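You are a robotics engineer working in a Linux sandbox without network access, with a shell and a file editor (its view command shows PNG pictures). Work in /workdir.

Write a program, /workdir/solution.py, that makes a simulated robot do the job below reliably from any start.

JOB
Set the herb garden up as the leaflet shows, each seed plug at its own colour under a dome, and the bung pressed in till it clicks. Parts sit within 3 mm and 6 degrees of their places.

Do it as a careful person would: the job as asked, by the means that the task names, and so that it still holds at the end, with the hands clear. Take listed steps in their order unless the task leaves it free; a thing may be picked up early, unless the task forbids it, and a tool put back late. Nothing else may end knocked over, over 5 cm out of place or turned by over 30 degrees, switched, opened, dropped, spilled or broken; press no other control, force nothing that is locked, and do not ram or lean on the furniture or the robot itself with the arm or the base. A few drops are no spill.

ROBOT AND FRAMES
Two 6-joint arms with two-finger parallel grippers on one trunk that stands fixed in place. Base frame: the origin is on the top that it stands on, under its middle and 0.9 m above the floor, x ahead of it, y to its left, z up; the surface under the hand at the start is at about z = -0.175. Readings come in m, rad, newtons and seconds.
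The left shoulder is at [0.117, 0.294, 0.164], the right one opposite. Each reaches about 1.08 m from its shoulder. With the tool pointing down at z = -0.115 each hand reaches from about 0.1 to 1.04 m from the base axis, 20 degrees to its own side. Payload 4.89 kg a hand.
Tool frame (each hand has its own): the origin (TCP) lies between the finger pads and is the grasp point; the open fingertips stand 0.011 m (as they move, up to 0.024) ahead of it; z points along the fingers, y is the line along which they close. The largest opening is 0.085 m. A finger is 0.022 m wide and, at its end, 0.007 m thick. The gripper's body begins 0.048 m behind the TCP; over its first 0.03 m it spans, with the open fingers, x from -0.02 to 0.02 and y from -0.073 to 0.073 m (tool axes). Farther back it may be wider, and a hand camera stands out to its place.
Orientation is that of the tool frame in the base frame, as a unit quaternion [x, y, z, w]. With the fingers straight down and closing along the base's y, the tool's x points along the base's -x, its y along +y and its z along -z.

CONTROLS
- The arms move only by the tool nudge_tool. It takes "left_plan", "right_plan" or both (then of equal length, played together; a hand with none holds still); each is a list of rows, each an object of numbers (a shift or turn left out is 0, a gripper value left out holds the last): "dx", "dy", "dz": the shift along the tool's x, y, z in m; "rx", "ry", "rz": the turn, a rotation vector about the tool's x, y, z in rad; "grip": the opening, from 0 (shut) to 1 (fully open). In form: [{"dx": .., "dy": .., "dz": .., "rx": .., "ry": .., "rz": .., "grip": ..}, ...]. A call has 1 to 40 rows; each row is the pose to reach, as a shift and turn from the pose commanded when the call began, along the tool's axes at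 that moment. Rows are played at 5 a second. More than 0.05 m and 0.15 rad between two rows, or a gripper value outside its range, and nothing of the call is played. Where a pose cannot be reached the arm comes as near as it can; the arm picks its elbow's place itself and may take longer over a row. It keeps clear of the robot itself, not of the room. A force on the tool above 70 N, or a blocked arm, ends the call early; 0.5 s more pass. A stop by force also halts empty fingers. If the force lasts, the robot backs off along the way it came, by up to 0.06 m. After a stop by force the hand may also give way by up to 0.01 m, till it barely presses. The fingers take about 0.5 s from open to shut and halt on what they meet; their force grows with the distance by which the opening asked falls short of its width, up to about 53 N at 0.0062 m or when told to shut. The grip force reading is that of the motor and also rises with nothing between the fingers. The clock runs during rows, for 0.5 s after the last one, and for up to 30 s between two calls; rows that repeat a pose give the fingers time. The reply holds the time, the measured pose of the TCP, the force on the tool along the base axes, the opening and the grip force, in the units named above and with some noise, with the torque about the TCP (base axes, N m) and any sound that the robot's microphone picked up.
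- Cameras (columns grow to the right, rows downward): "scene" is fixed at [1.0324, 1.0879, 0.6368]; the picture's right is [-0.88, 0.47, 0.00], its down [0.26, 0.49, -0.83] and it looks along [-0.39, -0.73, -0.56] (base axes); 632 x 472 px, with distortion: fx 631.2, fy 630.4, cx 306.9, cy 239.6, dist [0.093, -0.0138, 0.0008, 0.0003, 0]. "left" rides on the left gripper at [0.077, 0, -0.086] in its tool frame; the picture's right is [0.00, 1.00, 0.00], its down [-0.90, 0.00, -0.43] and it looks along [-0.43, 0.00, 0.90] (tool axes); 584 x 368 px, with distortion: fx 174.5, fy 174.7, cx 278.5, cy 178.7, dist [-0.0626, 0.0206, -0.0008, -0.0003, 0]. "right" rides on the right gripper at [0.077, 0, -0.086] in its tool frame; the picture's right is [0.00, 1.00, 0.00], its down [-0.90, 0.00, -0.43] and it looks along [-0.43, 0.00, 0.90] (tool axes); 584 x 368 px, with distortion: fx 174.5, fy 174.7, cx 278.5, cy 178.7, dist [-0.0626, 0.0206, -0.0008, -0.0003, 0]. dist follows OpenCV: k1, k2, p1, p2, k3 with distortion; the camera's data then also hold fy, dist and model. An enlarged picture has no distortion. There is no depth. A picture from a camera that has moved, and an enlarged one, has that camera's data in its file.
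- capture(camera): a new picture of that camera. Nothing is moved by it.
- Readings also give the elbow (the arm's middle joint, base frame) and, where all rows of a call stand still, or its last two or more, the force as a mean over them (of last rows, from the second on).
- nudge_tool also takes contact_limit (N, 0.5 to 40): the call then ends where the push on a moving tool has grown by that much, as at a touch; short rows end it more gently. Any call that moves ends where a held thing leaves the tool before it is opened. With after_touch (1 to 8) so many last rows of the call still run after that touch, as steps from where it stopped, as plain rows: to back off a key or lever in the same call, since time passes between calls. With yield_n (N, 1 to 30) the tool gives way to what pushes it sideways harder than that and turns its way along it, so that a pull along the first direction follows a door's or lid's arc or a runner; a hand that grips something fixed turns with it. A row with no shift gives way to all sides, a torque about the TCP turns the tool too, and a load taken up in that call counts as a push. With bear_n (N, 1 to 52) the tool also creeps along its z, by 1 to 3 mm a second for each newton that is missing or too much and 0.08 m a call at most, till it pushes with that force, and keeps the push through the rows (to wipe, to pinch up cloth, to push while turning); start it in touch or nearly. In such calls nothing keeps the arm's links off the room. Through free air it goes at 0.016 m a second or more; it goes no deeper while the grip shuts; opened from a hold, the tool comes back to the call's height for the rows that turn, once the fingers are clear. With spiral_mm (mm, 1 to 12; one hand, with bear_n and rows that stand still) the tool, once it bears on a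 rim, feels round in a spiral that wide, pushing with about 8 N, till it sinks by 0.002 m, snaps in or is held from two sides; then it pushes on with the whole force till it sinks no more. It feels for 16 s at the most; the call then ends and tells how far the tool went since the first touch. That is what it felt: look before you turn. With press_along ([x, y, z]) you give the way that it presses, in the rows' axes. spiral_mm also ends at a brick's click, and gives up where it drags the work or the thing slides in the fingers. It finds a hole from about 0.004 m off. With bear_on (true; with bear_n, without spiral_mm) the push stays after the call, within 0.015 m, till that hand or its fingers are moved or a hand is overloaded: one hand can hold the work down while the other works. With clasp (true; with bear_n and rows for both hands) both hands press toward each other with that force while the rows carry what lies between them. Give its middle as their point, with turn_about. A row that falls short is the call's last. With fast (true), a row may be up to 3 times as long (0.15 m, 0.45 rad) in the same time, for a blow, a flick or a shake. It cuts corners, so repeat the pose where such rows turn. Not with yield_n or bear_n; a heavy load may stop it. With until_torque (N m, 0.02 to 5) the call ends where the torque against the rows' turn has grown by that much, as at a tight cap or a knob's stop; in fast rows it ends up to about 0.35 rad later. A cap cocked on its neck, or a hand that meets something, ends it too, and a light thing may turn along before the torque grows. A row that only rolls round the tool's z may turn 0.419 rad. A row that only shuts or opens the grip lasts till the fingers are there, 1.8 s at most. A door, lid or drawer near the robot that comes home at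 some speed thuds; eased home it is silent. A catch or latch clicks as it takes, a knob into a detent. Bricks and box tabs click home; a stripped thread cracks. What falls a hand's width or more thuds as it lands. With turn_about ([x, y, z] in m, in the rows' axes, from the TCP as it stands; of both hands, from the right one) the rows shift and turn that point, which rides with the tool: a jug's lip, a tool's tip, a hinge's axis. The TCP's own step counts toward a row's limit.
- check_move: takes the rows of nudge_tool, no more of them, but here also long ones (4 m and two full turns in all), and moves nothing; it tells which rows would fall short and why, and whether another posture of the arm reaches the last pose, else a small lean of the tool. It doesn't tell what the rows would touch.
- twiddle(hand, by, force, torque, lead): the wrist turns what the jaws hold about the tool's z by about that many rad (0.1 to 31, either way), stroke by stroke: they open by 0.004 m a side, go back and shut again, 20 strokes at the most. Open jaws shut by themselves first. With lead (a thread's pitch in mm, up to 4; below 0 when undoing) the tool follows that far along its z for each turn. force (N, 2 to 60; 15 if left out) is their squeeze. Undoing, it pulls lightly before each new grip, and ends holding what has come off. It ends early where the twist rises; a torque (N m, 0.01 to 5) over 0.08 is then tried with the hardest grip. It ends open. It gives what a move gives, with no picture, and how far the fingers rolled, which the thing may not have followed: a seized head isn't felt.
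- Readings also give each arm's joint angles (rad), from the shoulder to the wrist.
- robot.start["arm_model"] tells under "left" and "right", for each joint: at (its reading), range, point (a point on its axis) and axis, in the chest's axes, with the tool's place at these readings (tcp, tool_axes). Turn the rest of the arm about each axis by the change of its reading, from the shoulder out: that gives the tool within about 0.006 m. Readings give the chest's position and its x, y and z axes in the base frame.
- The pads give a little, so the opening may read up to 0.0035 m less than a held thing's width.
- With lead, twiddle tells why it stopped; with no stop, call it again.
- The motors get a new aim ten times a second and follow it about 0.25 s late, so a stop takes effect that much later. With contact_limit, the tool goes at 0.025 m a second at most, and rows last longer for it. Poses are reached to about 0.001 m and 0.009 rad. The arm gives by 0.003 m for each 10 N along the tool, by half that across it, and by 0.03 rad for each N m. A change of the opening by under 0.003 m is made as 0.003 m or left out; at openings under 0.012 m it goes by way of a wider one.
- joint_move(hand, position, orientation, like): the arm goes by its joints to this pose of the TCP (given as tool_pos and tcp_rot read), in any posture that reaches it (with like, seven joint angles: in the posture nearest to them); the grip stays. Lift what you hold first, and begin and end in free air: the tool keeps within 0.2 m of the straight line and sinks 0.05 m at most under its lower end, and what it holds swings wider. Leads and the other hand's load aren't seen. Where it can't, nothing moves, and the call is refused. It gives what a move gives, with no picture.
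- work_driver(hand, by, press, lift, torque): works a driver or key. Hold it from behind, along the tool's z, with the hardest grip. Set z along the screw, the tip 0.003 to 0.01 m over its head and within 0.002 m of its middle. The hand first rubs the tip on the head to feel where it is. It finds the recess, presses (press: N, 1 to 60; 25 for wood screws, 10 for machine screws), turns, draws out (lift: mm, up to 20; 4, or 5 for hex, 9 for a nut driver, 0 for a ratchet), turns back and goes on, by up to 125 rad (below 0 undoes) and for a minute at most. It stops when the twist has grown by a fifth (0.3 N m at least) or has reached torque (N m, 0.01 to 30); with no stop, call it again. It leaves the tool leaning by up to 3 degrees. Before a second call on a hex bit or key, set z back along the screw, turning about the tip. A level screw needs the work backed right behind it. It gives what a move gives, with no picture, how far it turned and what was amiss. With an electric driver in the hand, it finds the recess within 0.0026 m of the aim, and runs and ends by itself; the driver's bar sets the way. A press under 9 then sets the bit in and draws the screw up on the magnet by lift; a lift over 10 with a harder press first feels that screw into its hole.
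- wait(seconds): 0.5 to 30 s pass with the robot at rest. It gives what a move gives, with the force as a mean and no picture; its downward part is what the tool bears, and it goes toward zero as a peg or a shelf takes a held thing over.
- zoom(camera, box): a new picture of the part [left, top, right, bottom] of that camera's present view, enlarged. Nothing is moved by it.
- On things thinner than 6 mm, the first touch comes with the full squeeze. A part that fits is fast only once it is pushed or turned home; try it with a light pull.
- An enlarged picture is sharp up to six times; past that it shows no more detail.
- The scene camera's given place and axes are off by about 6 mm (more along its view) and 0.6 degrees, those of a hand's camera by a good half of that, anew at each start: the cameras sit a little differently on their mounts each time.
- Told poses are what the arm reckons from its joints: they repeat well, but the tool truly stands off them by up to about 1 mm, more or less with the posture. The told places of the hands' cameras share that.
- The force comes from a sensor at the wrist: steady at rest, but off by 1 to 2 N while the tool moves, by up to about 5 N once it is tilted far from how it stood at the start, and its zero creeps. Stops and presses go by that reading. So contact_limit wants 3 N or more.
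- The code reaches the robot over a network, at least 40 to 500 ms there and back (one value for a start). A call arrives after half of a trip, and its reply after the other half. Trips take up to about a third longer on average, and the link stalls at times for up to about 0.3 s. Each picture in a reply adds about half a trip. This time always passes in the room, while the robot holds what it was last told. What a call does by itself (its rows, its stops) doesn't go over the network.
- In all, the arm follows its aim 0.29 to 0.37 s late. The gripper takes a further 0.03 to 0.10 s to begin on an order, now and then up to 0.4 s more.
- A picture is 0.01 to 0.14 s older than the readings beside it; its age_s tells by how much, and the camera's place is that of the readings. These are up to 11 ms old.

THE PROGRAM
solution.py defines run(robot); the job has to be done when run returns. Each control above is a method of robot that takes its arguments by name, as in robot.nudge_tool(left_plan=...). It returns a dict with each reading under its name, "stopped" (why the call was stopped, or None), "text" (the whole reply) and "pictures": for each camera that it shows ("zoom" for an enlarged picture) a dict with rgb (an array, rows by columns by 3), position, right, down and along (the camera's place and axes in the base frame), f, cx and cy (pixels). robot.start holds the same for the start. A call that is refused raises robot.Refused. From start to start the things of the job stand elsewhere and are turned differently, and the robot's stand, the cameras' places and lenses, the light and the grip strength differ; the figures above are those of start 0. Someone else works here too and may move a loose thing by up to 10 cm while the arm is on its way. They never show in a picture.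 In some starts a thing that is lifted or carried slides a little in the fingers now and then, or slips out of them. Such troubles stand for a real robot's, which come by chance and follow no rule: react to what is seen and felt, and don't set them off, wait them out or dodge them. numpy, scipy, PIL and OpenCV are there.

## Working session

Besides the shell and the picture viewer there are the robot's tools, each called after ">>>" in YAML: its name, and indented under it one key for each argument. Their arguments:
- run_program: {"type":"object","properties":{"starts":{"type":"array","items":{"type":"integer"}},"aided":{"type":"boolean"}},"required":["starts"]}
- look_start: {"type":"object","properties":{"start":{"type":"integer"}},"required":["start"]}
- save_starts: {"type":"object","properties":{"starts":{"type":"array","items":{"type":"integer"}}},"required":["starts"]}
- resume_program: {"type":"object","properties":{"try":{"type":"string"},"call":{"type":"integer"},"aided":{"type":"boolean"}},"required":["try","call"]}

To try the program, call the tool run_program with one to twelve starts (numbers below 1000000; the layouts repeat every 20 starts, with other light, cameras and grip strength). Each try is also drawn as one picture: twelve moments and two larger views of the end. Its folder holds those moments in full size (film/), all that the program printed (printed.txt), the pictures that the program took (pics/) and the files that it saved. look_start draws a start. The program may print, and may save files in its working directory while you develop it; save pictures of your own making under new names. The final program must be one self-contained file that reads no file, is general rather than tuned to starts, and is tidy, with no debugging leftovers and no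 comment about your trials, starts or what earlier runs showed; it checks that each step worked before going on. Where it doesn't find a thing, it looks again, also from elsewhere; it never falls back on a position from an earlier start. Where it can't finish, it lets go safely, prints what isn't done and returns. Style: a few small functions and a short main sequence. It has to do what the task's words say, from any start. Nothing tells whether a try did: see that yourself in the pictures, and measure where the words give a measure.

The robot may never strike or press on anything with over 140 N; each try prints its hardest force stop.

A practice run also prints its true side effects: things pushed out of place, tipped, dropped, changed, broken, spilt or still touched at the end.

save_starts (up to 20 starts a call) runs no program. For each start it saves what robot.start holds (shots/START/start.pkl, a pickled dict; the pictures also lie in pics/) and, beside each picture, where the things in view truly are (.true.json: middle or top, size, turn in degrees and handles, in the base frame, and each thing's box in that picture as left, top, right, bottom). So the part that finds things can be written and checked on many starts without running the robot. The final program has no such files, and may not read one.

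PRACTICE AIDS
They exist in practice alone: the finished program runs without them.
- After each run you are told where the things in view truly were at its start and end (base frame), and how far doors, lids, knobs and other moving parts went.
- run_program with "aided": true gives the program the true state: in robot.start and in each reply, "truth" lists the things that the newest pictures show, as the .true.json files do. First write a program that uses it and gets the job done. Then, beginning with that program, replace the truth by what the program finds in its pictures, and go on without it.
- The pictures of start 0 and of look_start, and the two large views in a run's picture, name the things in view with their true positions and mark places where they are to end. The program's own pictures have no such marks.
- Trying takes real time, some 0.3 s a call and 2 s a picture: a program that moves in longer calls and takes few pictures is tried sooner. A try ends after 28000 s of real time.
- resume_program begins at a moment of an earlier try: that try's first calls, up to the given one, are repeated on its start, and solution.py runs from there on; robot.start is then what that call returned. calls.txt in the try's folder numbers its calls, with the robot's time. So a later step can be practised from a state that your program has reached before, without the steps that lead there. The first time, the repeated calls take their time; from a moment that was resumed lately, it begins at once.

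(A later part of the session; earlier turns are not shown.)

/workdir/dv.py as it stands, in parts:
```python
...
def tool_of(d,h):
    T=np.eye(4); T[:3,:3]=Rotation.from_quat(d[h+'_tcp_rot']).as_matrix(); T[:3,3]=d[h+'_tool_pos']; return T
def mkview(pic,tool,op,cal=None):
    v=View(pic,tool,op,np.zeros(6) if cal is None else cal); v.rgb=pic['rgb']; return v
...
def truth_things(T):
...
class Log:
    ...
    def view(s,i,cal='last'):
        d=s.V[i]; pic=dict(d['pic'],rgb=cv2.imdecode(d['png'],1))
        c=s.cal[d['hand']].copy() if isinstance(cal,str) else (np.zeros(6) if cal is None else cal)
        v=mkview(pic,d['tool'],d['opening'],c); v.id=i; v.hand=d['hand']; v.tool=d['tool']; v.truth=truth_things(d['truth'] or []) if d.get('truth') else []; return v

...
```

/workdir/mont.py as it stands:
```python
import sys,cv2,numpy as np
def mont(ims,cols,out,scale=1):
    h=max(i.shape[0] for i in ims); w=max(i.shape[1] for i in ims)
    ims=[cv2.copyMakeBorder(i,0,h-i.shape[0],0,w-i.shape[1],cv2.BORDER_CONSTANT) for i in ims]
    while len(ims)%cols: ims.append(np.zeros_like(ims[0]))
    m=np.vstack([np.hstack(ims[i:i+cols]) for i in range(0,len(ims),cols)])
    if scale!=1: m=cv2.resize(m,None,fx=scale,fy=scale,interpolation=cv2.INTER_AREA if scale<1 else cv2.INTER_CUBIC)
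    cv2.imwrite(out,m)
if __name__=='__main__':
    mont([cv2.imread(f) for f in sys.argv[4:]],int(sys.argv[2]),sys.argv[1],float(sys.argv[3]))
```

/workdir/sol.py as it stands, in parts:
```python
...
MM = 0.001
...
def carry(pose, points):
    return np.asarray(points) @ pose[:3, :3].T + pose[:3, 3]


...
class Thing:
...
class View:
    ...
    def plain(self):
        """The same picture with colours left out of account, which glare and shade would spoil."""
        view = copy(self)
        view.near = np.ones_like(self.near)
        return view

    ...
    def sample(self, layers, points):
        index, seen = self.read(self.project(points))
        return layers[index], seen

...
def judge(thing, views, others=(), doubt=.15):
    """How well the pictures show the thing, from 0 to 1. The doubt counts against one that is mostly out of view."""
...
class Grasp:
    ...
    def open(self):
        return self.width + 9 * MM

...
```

```bash
cd /workdir && cat dv.py dev.py build.sh ed.py fake.py; ls runs; cat runs/025_start39/dev.txt | head -80
```

```text
import numpy as np, cv2, pickle, json, time
from sol import *
from mont import mont
def tool_of(d,h):
    T=np.eye(4); T[:3,:3]=Rotation.from_quat(d[h+'_tcp_rot']).as_matrix(); T[:3,3]=d[h+'_tool_pos']; return T
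def mkview(pic,tool,op,cal=None):
    v=View(pic,tool,op,np.zeros(6) if cal is None else cal); v.rgb=pic['rgb']; return v
def draw(v,things,sc=1,others=(),mask=True,lab=True):
    im=np.ascontiguousarray(v.rgb[...,::-1])
    if mask:
        c,_=cv2.findContours(v.clear.astype(np.uint8),cv2.RETR_LIST,cv2.CHAIN_APPROX_NONE); im=cv2.drawContours(im.copy(),c,-1,(255,255,0),1)
    im=cv2.resize(im,None,fx=sc,fy=sc,interpolation=cv2.INTER_CUBIC)
    for t in things:
        P=v.edges(t,[o for o in others if o is not t])[0]; U=v.project(P)
        for u in U:
            if abs(u).max()<3000: cv2.circle(im,(int(((u[0]+.5)*sc-.5)*16),int(((u[1]+.5)*sc-.5)*16)),12,(255,0,255),-1,cv2.LINE_AA,4)
        u=v.project(t.pose[:3,3])*sc
        if lab and abs(u).max()<3000: cv2.putText(im,'%s %.2f'%(t.kind[:4],t.score),(int(u[0])+8,int(u[1])),0,0.4,(0,255,255),1,cv2.LINE_AA)
    return im
NAMES={'herb garden tank':'tank','little water pump':'pump','planting deck':'deck','black net cup':'cup','clear sprouting dome':'dome','basil seed plug':'green','dill seed plug':'yellow','thyme seed plug':'red','chive seed plug':'purple','mint seed plug':'blue'}
def truth_things(T):
    out=[]
    for t in T:
        k=NAMES.get(t['name'])
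        if k:
            p=frame([*t['centre'][:2],t['foot_top_z'][0]],(0,0,np.radians(t['yaw'])))
            if k=='tank': p=p@frame((0,-.017,0))
            out.append(Thing(k,p))
    return out
def yaw_of(p): return np.degrees(np.arctan2(p[1,0],p[0,0]))
import glob
class Log:
    def __init__(s,run):
        s.dir=glob.glob(f'/workdir/runs/{run}*')[0]; s.L=pickle.load(open(s.dir+'/log.pkl','rb')); s.V=s.L['views']; s.fits=s.L['fits']
        s.cal={h:np.zeros(6) for h in('left','right')}
        for v in s.V: s.cal[v['hand']]=v['cal']
    def view(s,i,cal='last'):
        d=s.V[i]; pic=dict(d['pic'],rgb=cv2.imdecode(d['png'],1))
        c=s.cal[d['hand']].copy() if isinstance(cal,str) else (np.zeros(6) if cal is None else cal)
        v=mkview(pic,d['tool'],d['opening'],c); v.id=i; v.hand=d['hand']; v.tool=d['tool']; v.truth=truth_things(d['truth'] or []) if d.get('truth') else []; return v

def recal(L,TT):
    """calibrate offline from views 6..13 with the tank started at its true pose"""
    for idx in ((6,7,8,9),(10,11,12,13)):
        h=L.V[idx[0]]['hand']; c=np.zeros(6); vs=[L.view(i,c) for i in idx]; t=Thing('tank',TT[0].pose.copy())
        fit(t,vs,(12,8,5,3,2,1.5,1),STANDING*(1,1,1,1,1,1),camera=c); L.cal[h]=c; print(h,(c*1000).round(1),round(t.score,2),((t.pose-TT[0].pose)[:3,3]*1000).round(1))
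def truth0(r):
    n=int(r.split('start')[1])%20
    return truth_things(json.load(open(f'/workdir/shots/{n}/pics/000_scene.true.json'))['things'])

from scipy.optimize import least_squares
import sol
def tune(kind,build,p0,items,widths,free=(1,1,0,0,0,1),quiet=False):
    """items: list of (pose, views, others). Fits shape params (dict) and poses together."""
    keys=list(p0); p=np.array([p0[k] for k in keys],float); free=np.flatnonzero(free); poses=[it[0].copy() for it in items]
    mk=lambda p: build(type('P',(),dict(zip(keys,p))))
    for w in widths:
        SHAPES[kind]=mk(p); M=[]
        for n,(pose,it) in enumerate(zip(poses,items)):
            t=Thing(kind,pose)
            for v in it[1]:
                pts,px,nr,wt=v.match(t,w*MM,it[2] if len(it)>2 else ())
                if not len(pts): continue
                eye=carry(inverse(pose),v.pose[:3,3]); rows=t.shape.edges(eye)[:,:3]
                idx=np.linalg.norm(pts[:,None]-rows,axis=2).argmin(1); M.append((n,v,eye,idx,px,nr,np.sqrt(wt),rows))
        # linearise the shape
        D=[]
        for j in range(len(p)):
            q=p.copy(); q[j]+=1e-3; sh=mk(q); d=[]
            for m in M:
                r=sh.edges(m[2])[:,:3]; near=np.linalg.norm(m[7][m[3]][:,None]-r,axis=2).argmin(1); e=(r[near]-m[7][m[3]])/1e-3; e[np.linalg.norm(e,axis=1)>.02]=0; d.append(e)
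            D.append(d)
        def mv(x,n):
            u=np.zeros(6); u[free]=x[len(p)+n*len(free):][:len(free)]; return poses[n]@frame(u[:3]*MM,u[3:]*.01)
        def res(x):
            out=[]
            for i,(n,v,eye,idx,px,nr,wt,rows) in enumerate(M):
                P=rows[idx]+sum(D[j][i]*x[j] for j in range(len(p))); out.append(((v.project(carry(mv(x,n),P))-px)*nr).sum(1)*wt)
            return np.concatenate(out+[x*.05])
        r=least_squares(res,np.zeros(len(p)+len(items)*len(free)),loss='cauchy',f_scale=max(.6,.15*w*MM/items[0][1][0].pixel(poses[0][:3,3])),max_nfev=8)
        poses=[mv(r.x,n) for n in range(len(items))]; p=p+r.x[:len(p)]
    SHAPES[kind]=mk(p); print(kind,{k:round(float(x),2) for k,x in zip(keys,p)},'med res',np.median(abs(r.fun)).round(2))
    return [Thing(kind,q,judge(Thing(kind,q),it[1])) for q,it in zip(poses,items)]
def crop(v,things,size=460,k=.7,on=None,show=True):
    U=v.project((on or things[0]).points()); c=(U.min(0)+U.max(0))/2; h=np.ptp(U,axis=0).max()*k
    sc=size/(2*h); im=draw(v,things if show else [],sc,mask=False,lab=False); im=cv2.copyMakeBorder(im,900,900,900,900,0)
    x,y=np.clip((c-h)*sc+900,0,None).astype(int); return im[y:y+size,x:x+size].copy()

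# ================================================================ dev hooks
import pickle as _pk, time as _tm, sys as _sys, traceback as _tb
LOG = dict(views=[], fits=[], notes=[], events=[])
_out = []; HARD = 2300
def say(*a): _out.append(' '.join(map(str, a)))
def _f(p):
    z = p[:3, 2]
    return '(%.1f %.1f %.1f) y%.0f t%.1f' % (*(p[:3, 3] * 1000), np.degrees(np.arctan2(p[1, 0], p[0, 0])), np.degrees(np.arccos(np.clip(z[2], -1, 1))))
def _v(x): return '[' + ' '.join('%.1f' % a for a in x) + ']'
_look = Arm.look
def _look2(self, points=None):
    v = _look(self, points); v.id = len(LOG['views'])
    LOG['views'].append(dict(hand=self.name, tool=self.pose, opening=self.opening, cal=self.correction.copy(), told=v.told, truth=LOG.get('truth'), t=self.readings['t'], who=_sys._getframe(1).f_code.co_name,
                             pic={k: x for k, x in LOG['pic'].items() if k != 'rgb'}, png=cv2.imencode('.png', LOG['pic']['rgb'])[1]))
    return v
Arm.look = _look2
_fit = fit
def fit(thing, views, widths, *a, **k):
    first = thing.pose.copy(); r = _fit(thing, views, widths, *a, **k)
    who = _sys._getframe(1).f_code.co_name
    if who not in ('find', 'guesses') or thing.score > .3: LOG['fits'].append(dict(who=who, kind=thing.kind, views=[v.id for v in views], first=first, pose=thing.pose.copy(), score=thing.score, others=[(o.kind, o.pose.copy()) for o in k.get('others', ())]))
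    if who not in ('find', '<listcomp>', 'guesses', 'measure_hold'):
        d = inverse(first) @ thing.pose
        say('  fit', who, thing.kind, [v.id for v in views], _f(thing.pose), 's%.2f' % thing.score + ('/%.2f' % judge(thing, views, k.get('others', ()), .03) if who == 'track' else ''), 'moved', _v((thing.pose - first)[:3, 3] * 1000), _v(np.degrees(turn_of(d))),
              ('cal ' + _v(k['camera'] * 1000)) if k.get('camera') is not None else '')
    return r
class _Spy:
    def __init__(s, r): s.r = r; s.start = r.start; s.Refused = r.Refused; s.n = 0
    def __getattr__(s, name):
        def call(**k):
            rep = getattr(s.r, name)(**k); s.n += 1
            if rep.get('t', 0) > HARD: raise RuntimeError('hard time cap')
            if rep.get('pictures'): LOG['pic'] = list(rep['pictures'].values())[0]; LOG['truth'] = rep.get('truth')
            extra = {a: b for a, b in rep.items() if not a.startswith(('left_', 'right_', 'chest', 'stopped')) and a not in ('t', 'text', 'pictures', 'truth') and 'joints allow' not in a and 'so far' not in a}
            h = 'left' if 'left_plan' in k else 'right'
            if name == 'nudge_tool' and (rep['stopped'] or extra or len(k) > 1 or len(k[h + '_plan'][0]) < 3 or len(k[h + '_plan']) == 2):
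                st = (rep['stopped'] or '').replace('the force on the tool changed by as much as was asked', 'touch').replace('; the commanded pose', '|').split('|')[0].split('): ')[-1]
                say('  #%d t%.0f' % (s.n, rep['t']), h, ' '.join('%s=%s' % (a, b) for a, b in k.items() if 'plan' not in a and a != 'press_along'), _v(np.array(rep[h + '_tool_pos']) * 1000), 'F', _v(rep[h + '_wrist_force']), 'open %.1f' % (rep[h + '_opening'] * 1000), rep[h + '_grip_force'], st[:200], ('!! ' + str(extra)) if extra else '')
            LOG['notes'].append((s.n, name, rep['text']))
            return rep
        return call
def _wrap(name, before=None, after=None):
    old = globals()[name]
    def new(*a, **k):
        if before: before(*a, **k)
        r = old(*a, **k)
        if after: after(r, *a, **k)
        return r
    globals()[name] = new
def _a(bench, place):
    say('==', place.kind, place.offset, 'cpu %.0f' % _tm.process_time(), 'call', bench.arms[0].robot.n)
    if place.kind == 'pump':
        for t in bench.loose + bench.scenery: say('  loose', t.kind, _f(t.pose), round(t.score, 2))
_wrap('assemble', _a)
_wrap('best_plan', None, lambda r, b, things, *a: say('  NO PLAN', [(t.kind, _f(t.pose)) for t in things]) if r is None else say('  plan cost %.2f' % r.cost, r.arm.name, _f(r.thing.pose), 'tool', _v(r.tool[:3, 3] * 1000), 'y%.0f l%.0f' % (np.degrees(heading(r.tool)), np.degrees(lean_of(r.tool))), 'of', len(things), '' if r.rest is None else 'REST %s y%.0f l%.0f' % (_v(r.rest[:3, 3] * 1000), np.degrees(heading(r.rest)), np.degrees(lean_of(r.rest)))))
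_guesses = Bench.guesses
def _guesses2(self, last, views, reach):
    e = dict(kind=last.kind, last=last.pose.copy(), centre=last.middle, reach=reach, views=[v.id for v in views], built=[(t.kind, t.pose.copy()) for t in self.built], loose=[(t.kind, t.pose.copy()) for t in self.loose], level=self.level)
    LOG['events'].append(e); r = _guesses(self, last, views, reach); e['found'] = [(t.pose.copy(), t.score) for t in r]
    say('  SEEK' if reach > .15 else '    CLOSE', len(LOG['events']) - 1, last.kind, e['views'], ' | '.join('%s t%.0f %.2f' % (_v(t.middle * 1000), np.degrees(t.tilt), t.score) for t in r[:2])); return r
Bench.guesses = _guesses2
_wrap('ease_in', None, lambda r, b, arm, place, tool: say('  eased', place.kind, r, 'off', _v((arm.pose - tool)[:3, 3] * 1000)))
_wrap('sits_right', None, lambda r, bench, views, place, part: say('  sits', place.kind, r, 'in tank', _f(inverse(bench.built[0].pose) @ part.pose)))
_mh = measure_hold
def measure_hold(arm, view):
    first = arm.pose @ arm.hold; _mh(arm, view); p = arm.held.pose
    say('  hold', arm.held.kind, [view.id], _f(p), 's%.2f' % arm.held.score, 'moved', _v((p - first)[:3, 3] * 1000), _v(np.degrees(turn_of(inverse(first) @ p))))
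_wrap('colours_of', None, lambda r, *a: say('  colours', r))
def _after_park(r, bench):
    if not bench.built: return
    rb = bench.arms[0].robot; p = rb.start['pictures']['scene']
    d = carry(bench.built[0].pose, (0, 0, .09)) - np.array(p['position']); z = d @ np.array(p['along'])
    u, v = p['cx'] + p['f'] * (d @ np.array(p['right'])) / z, p['cy'] + p['f'] * (d @ np.array(p['down'])) / z
    h = p['f'] * .17 / z
    rb.zoom(camera='scene', box=[int(max(u - h, 0)), int(max(v - .75 * h, 0)), int(min(u + h, 631)), int(min(v + .75 * h, 471))])
    say('END t %.0f' % bench.arms[0].readings['t'], 'tank', _f(bench.built[0].pose))
_wrap('park', None, _after_park)
_run = run
def run(robot):
    t0 = _tm.time(); c0 = _tm.process_time()
    try:
        _run(_Spy(robot))
    except Exception:
        say(_tb.format_exc()); raise
    finally:
        LOG.pop('pic', 0); _pk.dump(LOG, open('log.pkl', 'wb')); open('dev.txt', 'w').write('\n'.join(_out) + '\n'); print('real %.0f s cpu %.0f s' % (_tm.time() - t0, _tm.process_time() - c0))
#!/bin/bash
# build.sh [dev-file...] : sol.py = clean program, solution.py = sol.py + dev hooks
cd /workdir; cat src/[a-e]_*.py > sol.py; cat sol.py "$@" > solution.py
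def sub(f,a,b):
    f='/workdir/src/'+{'a':'a_kit','b':'b_sight','c':'c_arm','d':'d_job','e':'e_main'}.get(f,f)+'.py'
    s=open(f).read(); assert s.count(a)==1,(f,s.count(a),a); open(f,'w').write(s.replace(a,b))
def cut(f,a,b,new):
    """replace from the start of a up to (not including) b"""
    f='/workdir/src/'+{'a':'a_kit','b':'b_sight','c':'c_arm','d':'d_job','e':'e_main'}.get(f,f)+'.py'
    s=open(f).read(); assert s.count(a)==1,(f,s.count(a),a); i=s.index(a); j=s.index(b,i+len(a)) if b else len(s); open(f,'w').write(s[:i]+new+s[j:])
from dv import *
class Fake:
    Refused=Exception
    def __init__(s,start): s.start=pickle.load(open(f'/workdir/shots/{start%20}/start.pkl','rb'))
def bench_of(L,e,start):
    b=Bench(Fake(start)); b.level=e['level']; b.built=[Thing(k,p.copy(),.7) for k,p in e['built']]; b.loose=[Thing(k,p.copy(),.7) for k,p in e['loose']]
    b.scenery=[Thing('leaflet',f['pose'],f['score']) for f in L.fits if f['kind']=='leaflet' and f['who']=='survey']
    for arm in b.arms:
        rests=[frame(arm.base*(1,1,0),(0,0,arm.side*sw))@pointing((.44,0,b.level+.4),0) for sw in(-.2,0,.3,.6,.9)]
        rests=[p for p in rests if b.cost(arm,p,.085,.025)<.5] or rests[:1]
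        arm.rests=[(p,arm.balls(p,.085)[0]) for p in rests]
    return b
def parse(t):
    d={}
    for l in t.split('\n'):
        k,_,v=l.partition(': ')
        try: d[k]=eval(v)
        except Exception: pass
    return d
002_start11
003_start1
004_start1
005_start1
006_start0
007_start0
007_start11
007_start17
008_start1
009_start1
009_start2
009_start4
010_start3
010_start4
010_start5
011_start0
011_start4
012_start0
012_start4
013_start2
013_start7
014_start2
014_start7
015_start0
015_start2
016_start1
016_start3
017_start1
017_start5
018_start11
018_start17
019_start17
019_start5
020_start11
020_start17
021_start10
021_start11
021_start12
021_start13
021_start14
021_start15
021_start16
021_start18
021_start19
021_start6
021_start8
021_start9
022_start31
022_start32
022_start33
022_start34
023_start26
023_start28
023_start29
023_start51
024_start30
024_start35
024_start36
024_start71
025_start23
025_start38
025_start39
025_start56
  fit true_camera tank [6, 7, 8, 9] (551.8 45.4 -175.3) y-86 t0.0 s0.23 moved [2.1 -0.9 0.2] [0.0 0.0 0.2] cal [-1.0 3.5 2.4 1.9 -0.7 -0.8]
END t 87 tank (551.8 45.4 -175.3) y-86 t0.0
```

```bash
cd /workdir && cat > t26.py <<'E'
from dv import *
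import glob,os,sys
rows=[]
for d in sorted(glob.glob('runs/02[1-5]_*')):
    if not os.path.exists(d+'/log.pkl'): continue
    L=Log(os.path.basename(d))
    for f in [f for f in L.fits if f['who']=='true_camera']:
        tank=Thing('tank',f['pose']); H=[];W=[]
        for i in f['views']:
            v=L.view(i)
            # floor of the tank right half, and the cradle
            P=carry(tank.pose,np.array([(x,y,13) for x in range(20,80,6) for y in range(-20,21,8)])*MM)
            c,seen=v.sample(v.rgb.astype(float),P); H.append(c[seen])
        c=np.median(np.vstack(H),0); hsv=cv2.cvtColor(np.float32(c[None,None]/255),cv2.COLOR_RGB2HSV)[0,0]
        v=L.view(0 if v.hand=='left' else 3)
        print(os.path.basename(d),v.hand.ljust(5),'rgb',c,'hsv',hsv.round(2),'score %.2f'%f['score'],'plain %.2f'%judge(tank,[L.view(i).plain() for i in f['views']]), 'R/G %.2f B/G %.2f'%(c[0]/c[1],c[2]/c[1]))
E
python t26.py
```

```text
021_start10 left  rgb [115. 149. 123.] hsv [134.12   0.23   0.58] score 0.72 plain 0.77 R/G 0.77 B/G 0.83
021_start10 right rgb [120. 163. 141.] hsv [149.3    0.26   0.64] score 0.74 plain 0.77 R/G 0.74 B/G 0.87
021_start11 left  rgb [149.  186.  159.5] hsv [137.03   0.2    0.73] score 0.73 plain 0.78 R/G 0.80 B/G 0.86
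021_start11 right rgb [129. 168. 140.] hsv [136.92   0.23   0.66] score 0.74 plain 0.78 R/G 0.77 B/G 0.83
021_start16 left  rgb [109.  140.  111.5] hsv [124.84   0.22   0.55] score 0.73 plain 0.77 R/G 0.78 B/G 0.80
021_start16 right rgb [ 96.  125.5  98. ] hsv [124.07   0.24   0.49] score 0.72 plain 0.60 R/G 0.76 B/G 0.78
021_start6 left  rgb [128. 165. 131.] hsv [124.86   0.22   0.65] score 0.70 plain 0.77 R/G 0.78 B/G 0.79
021_start6 right rgb [129. 167. 134.] hsv [127.89   0.23   0.65] score 0.69 plain 0.58 R/G 0.77 B/G 0.80
021_start8 left  rgb [119. 156. 131.] hsv [139.46   0.24   0.61] score 0.72 plain 0.75 R/G 0.76 B/G 0.84
021_start8 right rgb [107.  141.  121.5] hsv [145.59   0.24   0.55] score 0.73 plain 0.70 R/G 0.76 B/G 0.86
021_start9 left  rgb [128.  159.  132.5] hsv [128.71   0.19   0.62] score 0.69 plain 0.76 R/G 0.81 B/G 0.83
021_start9 right rgb [121. 160. 134.] hsv [140.     0.24   0.63] score 0.71 plain 0.72 R/G 0.76 B/G 0.84
022_start31 left  rgb [124.  155.5 129. ] hsv [129.52   0.2    0.61] score 0.69 plain 0.76 R/G 0.80 B/G 0.83
022_start31 right rgb [126. 157. 129.] hsv [125.81   0.2    0.62] score 0.72 plain 0.76 R/G 0.80 B/G 0.82
022_start32 left  rgb [118. 156. 139.] hsv [153.16   0.24   0.61] score 0.75 plain 0.76 R/G 0.76 B/G 0.89
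022_start32 right rgb [108.5 136.5 119. ] hsv [142.5    0.21   0.54] score 0.74 plain 0.76 R/G 0.79 B/G 0.87
022_start33 left  rgb [ 96. 131. 114.] hsv [150.86   0.27   0.51] score 0.77 plain 0.78 R/G 0.73 B/G 0.87
022_start33 right rgb [ 98. 132. 113.] hsv [146.47   0.26   0.52] score 0.76 plain 0.77 R/G 0.74 B/G 0.86
022_start34 left  rgb [105.  134.5 109. ] hsv [128.14   0.22   0.53] score 0.74 plain 0.78 R/G 0.78 B/G 0.81
022_start34 right rgb [117. 143. 117.] hsv [120.     0.18   0.56] score 0.71 plain 0.78 R/G 0.82 B/G 0.82
023_start26 left  rgb [117. 154. 133.] hsv [145.95   0.24   0.6 ] score 0.71 plain 0.75 R/G 0.76 B/G 0.86
023_start26 right rgb [100. 131. 109.] hsv [137.42   0.24   0.51] score 0.70 plain 0.75 R/G 0.76 B/G 0.83
023_start28 left  rgb [137. 175. 147.] hsv [135.79   0.22   0.69] score 0.73 plain 0.76 R/G 0.78 B/G 0.84
023_start28 right rgb [122. 159. 136.] hsv [142.7    0.23   0.62] score 0.73 plain 0.76 R/G 0.77 B/G 0.86
023_start29 left  rgb [124.5 162.  142. ] hsv [148.     0.23   0.64] score 0.71 plain 0.76 R/G 0.77 B/G 0.88
023_start29 right rgb [114.5 153.  134. ] hsv [150.39   0.25   0.6 ] score 0.71 plain 0.76 R/G 0.75 B/G 0.88
023_start51 left  rgb [144.5 199.  182. ] hsv [161.28   0.27   0.78] score 0.75 plain 0.76 R/G 0.73 B/G 0.91
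023_start51 right rgb [113.  158.5 146. ] hsv [163.52   0.29   0.62] score 0.75 plain 0.76 R/G 0.71 B/G 0.92
024_start30 left  rgb [101.5 138.  115. ] hsv [142.19   0.26   0.54] score 0.72 plain 0.76 R/G 0.74 B/G 0.83
024_start30 right rgb [103.5 135.5 115. ] hsv [141.56   0.24   0.53] score 0.71 plain 0.76 R/G 0.76 B/G 0.85
024_start35 left  rgb [115. 156. 130.] hsv [141.95   0.26   0.61] score 0.71 plain 0.75 R/G 0.74 B/G 0.83
024_start35 right rgb [114. 153. 127.] hsv [140.     0.25   0.6 ] score 0.68 plain 0.73 R/G 0.75 B/G 0.83
024_start36 left  rgb [102. 146. 126.] hsv [152.73   0.3    0.57] score 0.76 plain 0.77 R/G 0.70 B/G 0.86
024_start36 right rgb [109. 143. 115.] hsv [130.59   0.24   0.56] score 0.74 plain 0.77 R/G 0.76 B/G 0.80
024_start71 left  rgb [146.  198.  180.5] hsv [159.81   0.26   0.78] score 0.73 plain 0.77 R/G 0.74 B/G 0.91
024_start71 right rgb [111. 163. 152.] hsv [167.31   0.32   0.64] score 0.74 plain 0.76 R/G 0.68 B/G 0.93
025_start23 left  rgb [102. 128. 104.] hsv [124.62   0.2    0.5 ] score 0.70 plain 0.76 R/G 0.80 B/G 0.81
025_start23 right rgb [108. 135. 110.] hsv [124.44   0.2    0.53] score 0.71 plain 0.77 R/G 0.80 B/G 0.81
025_start38 left  rgb [124. 168. 152.] hsv [158.18   0.26   0.66] score 0.73 plain 0.76 R/G 0.74 B/G 0.90
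025_start38 right rgb [115.5 152.  134. ] hsv [150.41   0.24   0.6 ] score 0.70 plain 0.75 R/G 0.76 B/G 0.88
025_start39 left  rgb [110.  129.5  99. ] hsv [98.36  0.24  0.51] score 0.23 plain 0.61 R/G 0.85 B/G 0.76
025_start56 left  rgb [ 86.  115.5  97. ] hsv [142.37   0.26   0.45] score 0.72 plain 0.76 R/G 0.74 B/G 0.84
025_start56 right rgb [ 92. 122. 104.] hsv [144.     0.25   0.48] score 0.73 plain 0.75 R/G 0.75 B/G 0.85
```

>>> save_starts:
  starts: [1000,1001,1002,1003,1004,1005,1006,1007,1008,1009,1010,1011,1012,1013,1014,1015,1016,1017,1018,1019]

```text
shots/1000: start.pkl, pics/000_scene.true.json, pics/000_right.true.json, pics/000_left.true.json
shots/1001: start.pkl, pics/000_scene.true.json, pics/000_right.true.json, pics/000_left.true.json
shots/1002: start.pkl, pics/000_scene.true.json, pics/000_right.true.json, pics/000_left.true.json
shots/1003: start.pkl, pics/000_scene.true.json, pics/000_right.true.json, pics/000_left.true.json
shots/1004: start.pkl, pics/000_scene.true.json, pics/000_right.true.json, pics/000_left.true.json
shots/1005: start.pkl, pics/000_scene.true.json, pics/000_right.true.json, pics/000_left.true.json
shots/1006: start.pkl, pics/000_scene.true.json, pics/000_right.true.json, pics/000_left.true.json
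shots/1007: start.pkl, pics/000_scene.true.json, pics/000_right.true.json, pics/000_left.true.json
shots/1008: start.pkl, pics/000_scene.true.json, pics/000_right.true.json, pics/000_left.true.json
shots/1009: start.pkl, pics/000_scene.true.json, pics/000_right.true.json, pics/000_left.true.json
shots/1010: start.pkl, pics/000_scene.true.json, pics/000_right.true.json, pics/000_left.true.json
shots/1011: start.pkl, pics/000_scene.true.json, pics/000_right.true.json, pics/000_left.true.json
shots/1012: start.pkl, pics/000_scene.true.json, pics/000_right.true.json, pics/000_left.true.json
shots/1013: start.pkl, pics/000_scene.true.json, pics/000_right.true.json, pics/000_left.true.json
shots/1014: start.pkl, pics/000_scene.true.json, pics/000_right.true.json, pics/000_left.true.json
shots/1015: start.pkl, pics/000_scene.true.json, pics/000_right.true.json, pics/000_left.true.json
shots/1016: start.pkl, pics/000_scene.true.json, pics/000_right.true.json, pics/000_left.true.json
shots/1017: start.pkl, pics/000_scene.true.json, pics/000_right.true.json, pics/000_left.true.json
shots/1018: start.pkl, pics/000_scene.true.json, pics/000_right.true.json, pics/000_left.true.json
shots/1019: start.pkl, pics/000_scene.true.json, pics/000_right.true.json, pics/000_left.true.json
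```

>>> save_starts:
  starts: [1020,1021,1022,1023,1024,1025,1026,1027,1028,1029,1030,1031,1032,1033,1034,1035,1036,1037,1038,1039]

```text
shots/1020: start.pkl, pics/000_scene.true.json, pics/000_right.true.json, pics/000_left.true.json
shots/1021: start.pkl, pics/000_scene.true.json, pics/000_right.true.json, pics/000_left.true.json
shots/1022: start.pkl, pics/000_scene.true.json, pics/000_right.true.json, pics/000_left.true.json
shots/1023: start.pkl, pics/000_scene.true.json, pics/000_right.true.json, pics/000_left.true.json
shots/1024: start.pkl, pics/000_scene.true.json, pics/000_right.true.json, pics/000_left.true.json
shots/1025: start.pkl, pics/000_scene.true.json, pics/000_right.true.json, pics/000_left.true.json
shots/1026: start.pkl, pics/000_scene.true.json, pics/000_right.true.json, pics/000_left.true.json
shots/1027: start.pkl, pics/000_scene.true.json, pics/000_right.true.json, pics/000_left.true.json
shots/1028: start.pkl, pics/000_scene.true.json, pics/000_right.true.json, pics/000_left.true.json
shots/1029: start.pkl, pics/000_scene.true.json, pics/000_right.true.json, pics/000_left.true.json
shots/1030: start.pkl, pics/000_scene.true.json, pics/000_right.true.json, pics/000_left.true.json
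shots/1031: start.pkl, pics/000_scene.true.json, pics/000_right.true.json, pics/000_left.true.json
shots/1032: start.pkl, pics/000_scene.true.json, pics/000_right.true.json, pics/000_left.true.json
shots/1033: start.pkl, pics/000_scene.true.json, pics/000_right.true.json, pics/000_left.true.json
shots/1034: start.pkl, pics/000_scene.true.json, pics/000_right.true.json, pics/000_left.true.json
shots/1035: start.pkl, pics/000_scene.true.json, pics/000_right.true.json, pics/000_left.true.json
shots/1036: start.pkl, pics/000_scene.true.json, pics/000_right.true.json, pics/000_left.true.json
shots/1037: start.pkl, pics/000_scene.true.json, pics/000_right.true.json, pics/000_left.true.json
shots/1038: start.pkl, pics/000_scene.true.json, pics/000_right.true.json, pics/000_left.true.json
shots/1039: start.pkl, pics/000_scene.true.json, pics/000_right.true.json, pics/000_left.true.json
```

>>> save_starts:
  starts: [1040,1041,1042,1043,1044,1045,1046,1047,1048,1049,1050,1051,1052,1053,1054,1055,1056,1057,1058,1059]

```text
shots/1040: start.pkl, pics/000_scene.true.json, pics/000_right.true.json, pics/000_left.true.json
shots/1041: start.pkl, pics/000_scene.true.json, pics/000_right.true.json, pics/000_left.true.json
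shots/1042: start.pkl, pics/000_scene.true.json, pics/000_right.true.json, pics/000_left.true.json
shots/1043: start.pkl, pics/000_scene.true.json, pics/000_right.true.json, pics/000_left.true.json
shots/1044: start.pkl, pics/000_scene.true.json, pics/000_right.true.json, pics/000_left.true.json
shots/1045: start.pkl, pics/000_scene.true.json, pics/000_right.true.json, pics/000_left.true.json
shots/1046: start.pkl, pics/000_scene.true.json, pics/000_right.true.json, pics/000_left.true.json
shots/1047: start.pkl, pics/000_scene.true.json, pics/000_right.true.json, pics/000_left.true.json
shots/1048: start.pkl, pics/000_scene.true.json, pics/000_right.true.json, pics/000_left.true.json
shots/1049: start.pkl, pics/000_scene.true.json, pics/000_right.true.json, pics/000_left.true.json
shots/1050: start.pkl, pics/000_scene.true.json, pics/000_right.true.json, pics/000_left.true.json
shots/1051: start.pkl, pics/000_scene.true.json, pics/000_right.true.json, pics/000_left.true.json
shots/1052: start.pkl, pics/000_scene.true.json, pics/000_right.true.json, pics/000_left.true.json
shots/1053: start.pkl, pics/000_scene.true.json, pics/000_right.true.json, pics/000_left.true.json
shots/1054: start.pkl, pics/000_scene.true.json, pics/000_right.true.json, pics/000_left.true.json
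shots/1055: start.pkl, pics/000_scene.true.json, pics/000_right.true.json, pics/000_left.true.json
shots/1056: start.pkl, pics/000_scene.true.json, pics/000_right.true.json, pics/000_left.true.json
shots/1057: start.pkl, pics/000_scene.true.json, pics/000_right.true.json, pics/000_left.true.json
shots/1058: start.pkl, pics/000_scene.true.json, pics/000_right.true.json, pics/000_left.true.json
shots/1059: start.pkl, pics/000_scene.true.json, pics/000_right.true.json, pics/000_left.true.json
```

```bash
cd /workdir && cat > t27.py <<'E'
from dv import *
import os
R=[]
for n in list(range(20))+list(range(1000,1060)):
    st=pickle.load(open(f'shots/{n}/start.pkl','rb'))
    tank=truth_things(json.load(open(f'shots/{n}/pics/000_scene.true.json'))['things'])[0]
    assert tank.kind=='tank'
    out=[]
    for h in('left','right'):
        v=mkview(st['pictures'][h],tool_of(st,h),st[h+'_opening'])
        # rim-near points on the inside floor and walls
        P=carry(tank.pose,np.array([(x,y,62) for x in range(-100,101,8) for y in range(-45,46,8)])*MM)
        c,seen=v.sample(v.rgb.astype(float),P)
        if seen.sum()<40: out.append('      -      '); continue
        c=np.median(c[seen]/c[seen][:,1:2].clip(1),0); g=np.median(v.sample(v.rgb.astype(float),P)[0][seen][:,1])
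        hsv=cv2.cvtColor(np.float32(c[None,None]*g/255),cv2.COLOR_RGB2HSV)[0,0]
        out.append('h%3.0f s%.2f v%.2f R%.2f B%.2f n%d'%(*hsv,c[0],c[2],seen.sum())); R.append((n,*hsv,c[0],c[2]))
    print(n,' | '.join(out))
R=np.array(R); print(len(R)); print(np.percentile(R[:,1:],[0,2,10,50,90,98,100],axis=0).round(2))
E
python t27.py
```

```text
0 h148 s0.32 v0.34 R0.68 B0.83 n276 | h145 s0.27 v0.29 R0.73 B0.85 n312
1 h139 s0.29 v0.38 R0.71 B0.80 n303 | h146 s0.27 v0.44 R0.73 B0.85 n312
2 h131 s0.23 v0.36 R0.77 B0.81 n271 | h139 s0.25 v0.42 R0.75 B0.83 n312
3 h150 s0.35 v0.29 R0.65 B0.82 n251 | h150 s0.26 v0.38 R0.74 B0.87 n312
4 h156 s0.33 v0.31 R0.67 B0.87 n300 | h166 s0.34 v0.40 R0.66 B0.92 n311
5 h143 s0.34 v0.21 R0.66 B0.79 n198 | h132 s0.24 v0.29 R0.76 B0.81 n312
6 h127 s0.30 v0.27 R0.70 B0.73 n301 | h126 s0.23 v0.45 R0.77 B0.79 n308
7 h138 s0.35 v0.21 R0.65 B0.75 n312 | h122 s0.20 v0.31 R0.80 B0.80 n312
8       -       | h142 s0.25 v0.29 R0.75 B0.84 n312
9 h130 s0.29 v0.34 R0.71 B0.76 n218 | h140 s0.23 v0.45 R0.77 B0.85 n312
10 h131 s0.26 v0.25 R0.74 B0.79 n306 | h147 s0.27 v0.33 R0.73 B0.85 n312
11 h136 s0.24 v0.52 R0.76 B0.82 n167 |       -      
12 h140 s0.30 v0.25 R0.70 B0.80 n270 | h139 s0.24 v0.30 R0.76 B0.84 n312
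13 h145 s0.33 v0.30 R0.67 B0.81 n260 | h135 s0.23 v0.48 R0.77 B0.83 n261
14 h144 s0.27 v0.39 R0.73 B0.84 n312 | h146 s0.26 v0.48 R0.74 B0.85 n312
15 h138 s0.30 v0.40 R0.70 B0.79 n312 | h134 s0.24 v0.46 R0.76 B0.81 n312
16 h128 s0.28 v0.24 R0.72 B0.76 n306 | h121 s0.22 v0.28 R0.78 B0.79 n312
17       -       | h137 s0.22 v0.34 R0.78 B0.84 n312
18 h145 s0.31 v0.29 R0.69 B0.82 n306 | h146 s0.26 v0.38 R0.74 B0.85 n303
19 h152 s0.27 v0.39 R0.73 B0.87 n226 | h147 s0.24 v0.30 R0.76 B0.87 n312
1000 h145 s0.30 v0.37 R0.70 B0.83 n300 | h142 s0.24 v0.44 R0.76 B0.85 n312
1001 h140 s0.26 v0.42 R0.74 B0.83 n298 | h145 s0.26 v0.40 R0.74 B0.85 n312
1002 h153 s0.27 v0.38 R0.73 B0.88 n307 | h148 s0.24 v0.37 R0.76 B0.87 n312
1003 h145 s0.35 v0.21 R0.65 B0.80 n170 | h132 s0.20 v0.35 R0.80 B0.84 n312
1004 h151 s0.33 v0.34 R0.67 B0.84 n312 | h145 s0.26 v0.45 R0.74 B0.85 n312
1005 h147 s0.31 v0.29 R0.69 B0.83 n312 | h149 s0.25 v0.41 R0.75 B0.87 n312
1006 h128 s0.30 v0.25 R0.70 B0.74 n201 | h124 s0.22 v0.42 R0.78 B0.79 n312
1007 h151 s0.31 v0.36 R0.69 B0.85 n309 | h148 s0.22 v0.47 R0.78 B0.88 n312
1008 h158 s0.35 v0.37 R0.65 B0.87 n311 | h157 s0.26 v0.48 R0.74 B0.90 n306
1009 h137 s0.29 v0.24 R0.71 B0.79 n254 | h145 s0.24 v0.34 R0.76 B0.86 n312
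1010 h140 s0.28 v0.22 R0.72 B0.81 n292 | h138 s0.22 v0.29 R0.78 B0.84 n312
1011       -       |       -      
1012 h143 s0.34 v0.18 R0.66 B0.79 n192 | h148 s0.29 v0.29 R0.71 B0.85 n312
1013 h131 s0.29 v0.28 R0.71 B0.77 n224 | h135 s0.24 v0.36 R0.76 B0.82 n305
1014 h146 s0.24 v0.55 R0.76 B0.86 n90 | h147 s0.26 v0.49 R0.74 B0.86 n312
1015 h135 s0.30 v0.33 R0.70 B0.78 n312 | h150 s0.30 v0.40 R0.70 B0.85 n312
1016 h135 s0.30 v0.22 R0.70 B0.77 n312 | h131 s0.21 v0.36 R0.79 B0.83 n300
1017 h140 s0.30 v0.42 R0.70 B0.80 n137 | h151 s0.30 v0.45 R0.70 B0.86 n312
1018 h145 s0.31 v0.37 R0.69 B0.82 n312 | h151 s0.25 v0.51 R0.75 B0.88 n312
1019 h123 s0.25 v0.28 R0.75 B0.76 n312 | h137 s0.24 v0.35 R0.76 B0.83 n312
1020 h140 s0.29 v0.18 R0.71 B0.81 n273 | h122 s0.20 v0.27 R0.80 B0.81 n312
1021 h143 s0.26 v0.43 R0.74 B0.84 n312 | h152 s0.24 v0.49 R0.76 B0.88 n312
1022 h127 s0.23 v0.38 R0.77 B0.80 n312 | h116 s0.21 v0.44 R0.80 B0.79 n312
1023 h144 s0.30 v0.47 R0.70 B0.82 n312 | h143 s0.24 v0.43 R0.76 B0.85 n312
1024 h146 s0.31 v0.25 R0.69 B0.82 n293 | h136 s0.23 v0.41 R0.77 B0.83 n312
1025 h149 s0.32 v0.34 R0.68 B0.84 n197 | h142 s0.24 v0.49 R0.76 B0.85 n312
1026 h125 s0.27 v0.20 R0.73 B0.76 n189 | h138 s0.24 v0.23 R0.76 B0.83 n312
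1027 h150 s0.33 v0.31 R0.67 B0.84 n264 | h149 s0.27 v0.42 R0.73 B0.86 n312
1028 h149 s0.32 v0.34 R0.68 B0.83 n289 | h152 s0.23 v0.48 R0.77 B0.90 n220
1029 h126 s0.26 v0.24 R0.74 B0.77 n198 | h133 s0.22 v0.27 R0.78 B0.83 n312
1030 h150 s0.29 v0.43 R0.71 B0.86 n72 | h147 s0.25 v0.47 R0.75 B0.86 n312
1031       -       |       -      
1032       -       | h151 s0.26 v0.43 R0.74 B0.87 n312
1033 h147 s0.32 v0.32 R0.68 B0.83 n312 | h150 s0.24 v0.37 R0.76 B0.88 n312
1034 h122 s0.20 v0.27 R0.80 B0.80 n312 | h126 s0.20 v0.35 R0.80 B0.82 n312
1035 h144 s0.29 v0.31 R0.71 B0.83 n301 | h158 s0.28 v0.44 R0.72 B0.90 n312
1036 h121 s0.26 v0.24 R0.74 B0.74 n312 | h117 s0.23 v0.33 R0.78 B0.77 n312
1037 h131 s0.25 v0.38 R0.75 B0.80 n297 | h127 s0.24 v0.41 R0.76 B0.78 n312
1038 h157 s0.35 v0.29 R0.65 B0.86 n312 | h145 s0.24 v0.34 R0.76 B0.86 n310
1039 h123 s0.22 v0.35 R0.78 B0.79 n312 | h129 s0.22 v0.34 R0.78 B0.82 n312
1040 h119 s0.27 v0.26 R0.74 B0.73 n287 | h127 s0.21 v0.36 R0.79 B0.81 n312
1041 h144 s0.26 v0.44 R0.74 B0.84 n312 | h140 s0.23 v0.58 R0.77 B0.84 n256
1042 h124 s0.24 v0.34 R0.76 B0.78 n308 | h132 s0.24 v0.38 R0.76 B0.81 n312
1043 h140 s0.30 v0.27 R0.70 B0.80 n152 | h171 s0.37 v0.41 R0.62 B0.94 n312
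1044 h148 s0.30 v0.31 R0.70 B0.84 n126 | h150 s0.28 v0.29 R0.72 B0.86 n312
1045 h135 s0.29 v0.23 R0.71 B0.78 n230 | h150 s0.26 v0.25 R0.74 B0.87 n312
1046 h146 s0.32 v0.30 R0.68 B0.82 n219 | h127 s0.20 v0.45 R0.80 B0.82 n310
1047 h130 s0.28 v0.25 R0.72 B0.77 n167 | h137 s0.23 v0.51 R0.77 B0.83 n312
1048 h128 s0.29 v0.26 R0.71 B0.75 n268 | h142 s0.27 v0.34 R0.73 B0.83 n164
1049 h138 s0.28 v0.32 R0.72 B0.80 n246 | h143 s0.25 v0.43 R0.75 B0.85 n312
1050 h143 s0.29 v0.27 R0.71 B0.83 n303 | h155 s0.29 v0.38 R0.71 B0.88 n312
1051 h127 s0.23 v0.36 R0.77 B0.80 n58 |       -      
1052 h144 s0.30 v0.28 R0.70 B0.82 n53 | h147 s0.26 v0.27 R0.74 B0.86 n312
1053 h145 s0.33 v0.24 R0.67 B0.81 n168 | h133 s0.24 v0.32 R0.76 B0.82 n312
1054 h149 s0.29 v0.42 R0.71 B0.85 n248 | h151 s0.29 v0.48 R0.71 B0.86 n312
1055 h144 s0.32 v0.26 R0.68 B0.81 n312 | h144 s0.31 v0.09 R0.69 B0.82 n312
1056 h159 s0.33 v0.22 R0.67 B0.89 n198 | h157 s0.26 v0.25 R0.74 B0.90 n312
1057 h129 s0.26 v0.32 R0.74 B0.78 n311 | h124 s0.21 v0.37 R0.79 B0.81 n312
1058 h158 s0.34 v0.31 R0.66 B0.88 n312 | h148 s0.29 v0.45 R0.71 B0.84 n312
1059 h139 s0.26 v0.35 R0.74 B0.82 n312 | h144 s0.23 v0.35 R0.77 B0.86 n312
151
[[1.1637e+02 2.0000e-01 9.0000e-02 6.2000e-01 7.3000e-01]
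 [1.2053e+02 2.0000e-01 2.0000e-01 6.5000e-01 7.4000e-01]
 [1.2620e+02 2.2000e-01 2.4000e-01 6.7000e-01 7.8000e-01]
 [1.4302e+02 2.6000e-01 3.4000e-01 7.4000e-01 8.3000e-01]
 [1.5128e+02 3.3000e-01 4.7000e-01 7.8000e-01 8.7000e-01]
 [1.5835e+02 3.5000e-01 5.1000e-01 8.0000e-01 9.0000e-01]
 [1.7067e+02 3.7000e-01 5.8000e-01 8.0000e-01 9.4000e-01]]
```

```bash
cd /workdir && cat > t28.py <<'E'
from dv import *
B=[]
for n in list(range(20))+list(range(1000,1060)):
    st=pickle.load(open(f'shots/{n}/start.pkl','rb'))
    for h in('left','right'):
        im=st['pictures'][h]['rgb']; B.append((np.mean(im),np.percentile(im.max(2),95),n,h))
B.sort()
for b in B[:6]+B[-6:]: print(b)
ims=[]
for n,h in [(1055,'right'),(1055,'left'),B[1][2:],B[-1][2:],(1043,'right'),(1022,'right')]:
    im=np.ascontiguousarray(pickle.load(open(f'shots/{n}/start.pkl','rb'))['pictures'][h]['rgb'][...,::-1]); cv2.putText(im,f'{n} {h}',(5,15),0,.5,(0,0,255),1); ims.append(cv2.resize(im,(584,368)))
cv2.imwrite('v/a.png',np.vstack([np.hstack(ims[i:i+2]) for i in(0,2,4)]))
E
python t28.py
```

```text
(np.float64(28.7915906665674), np.float64(72.0), 1055, 'right')
(np.float64(83.73456732678181), np.float64(216.0), 1020, 'right')
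(np.float64(84.30472317351598), np.float64(162.0), 1048, 'right')
(np.float64(84.38447054298193), np.float64(194.0), 0, 'right')
(np.float64(85.12435787671232), np.float64(225.0), 1026, 'right')
(np.float64(85.5495675749454), np.float64(187.0), 1044, 'left')
(np.float64(130.44165053603336), np.float64(255.0), 1051, 'right')
(np.float64(131.13100866090926), np.float64(255.0), 11, 'left')
(np.float64(131.38209902968038), np.float64(248.0), 1041, 'right')
(np.float64(131.7136207688108), np.float64(254.0), 11, 'right')
(np.float64(134.29676642842963), np.float64(255.0), 1047, 'right')
(np.float64(153.2900939299186), np.float64(255.0), 1023, 'left')
```

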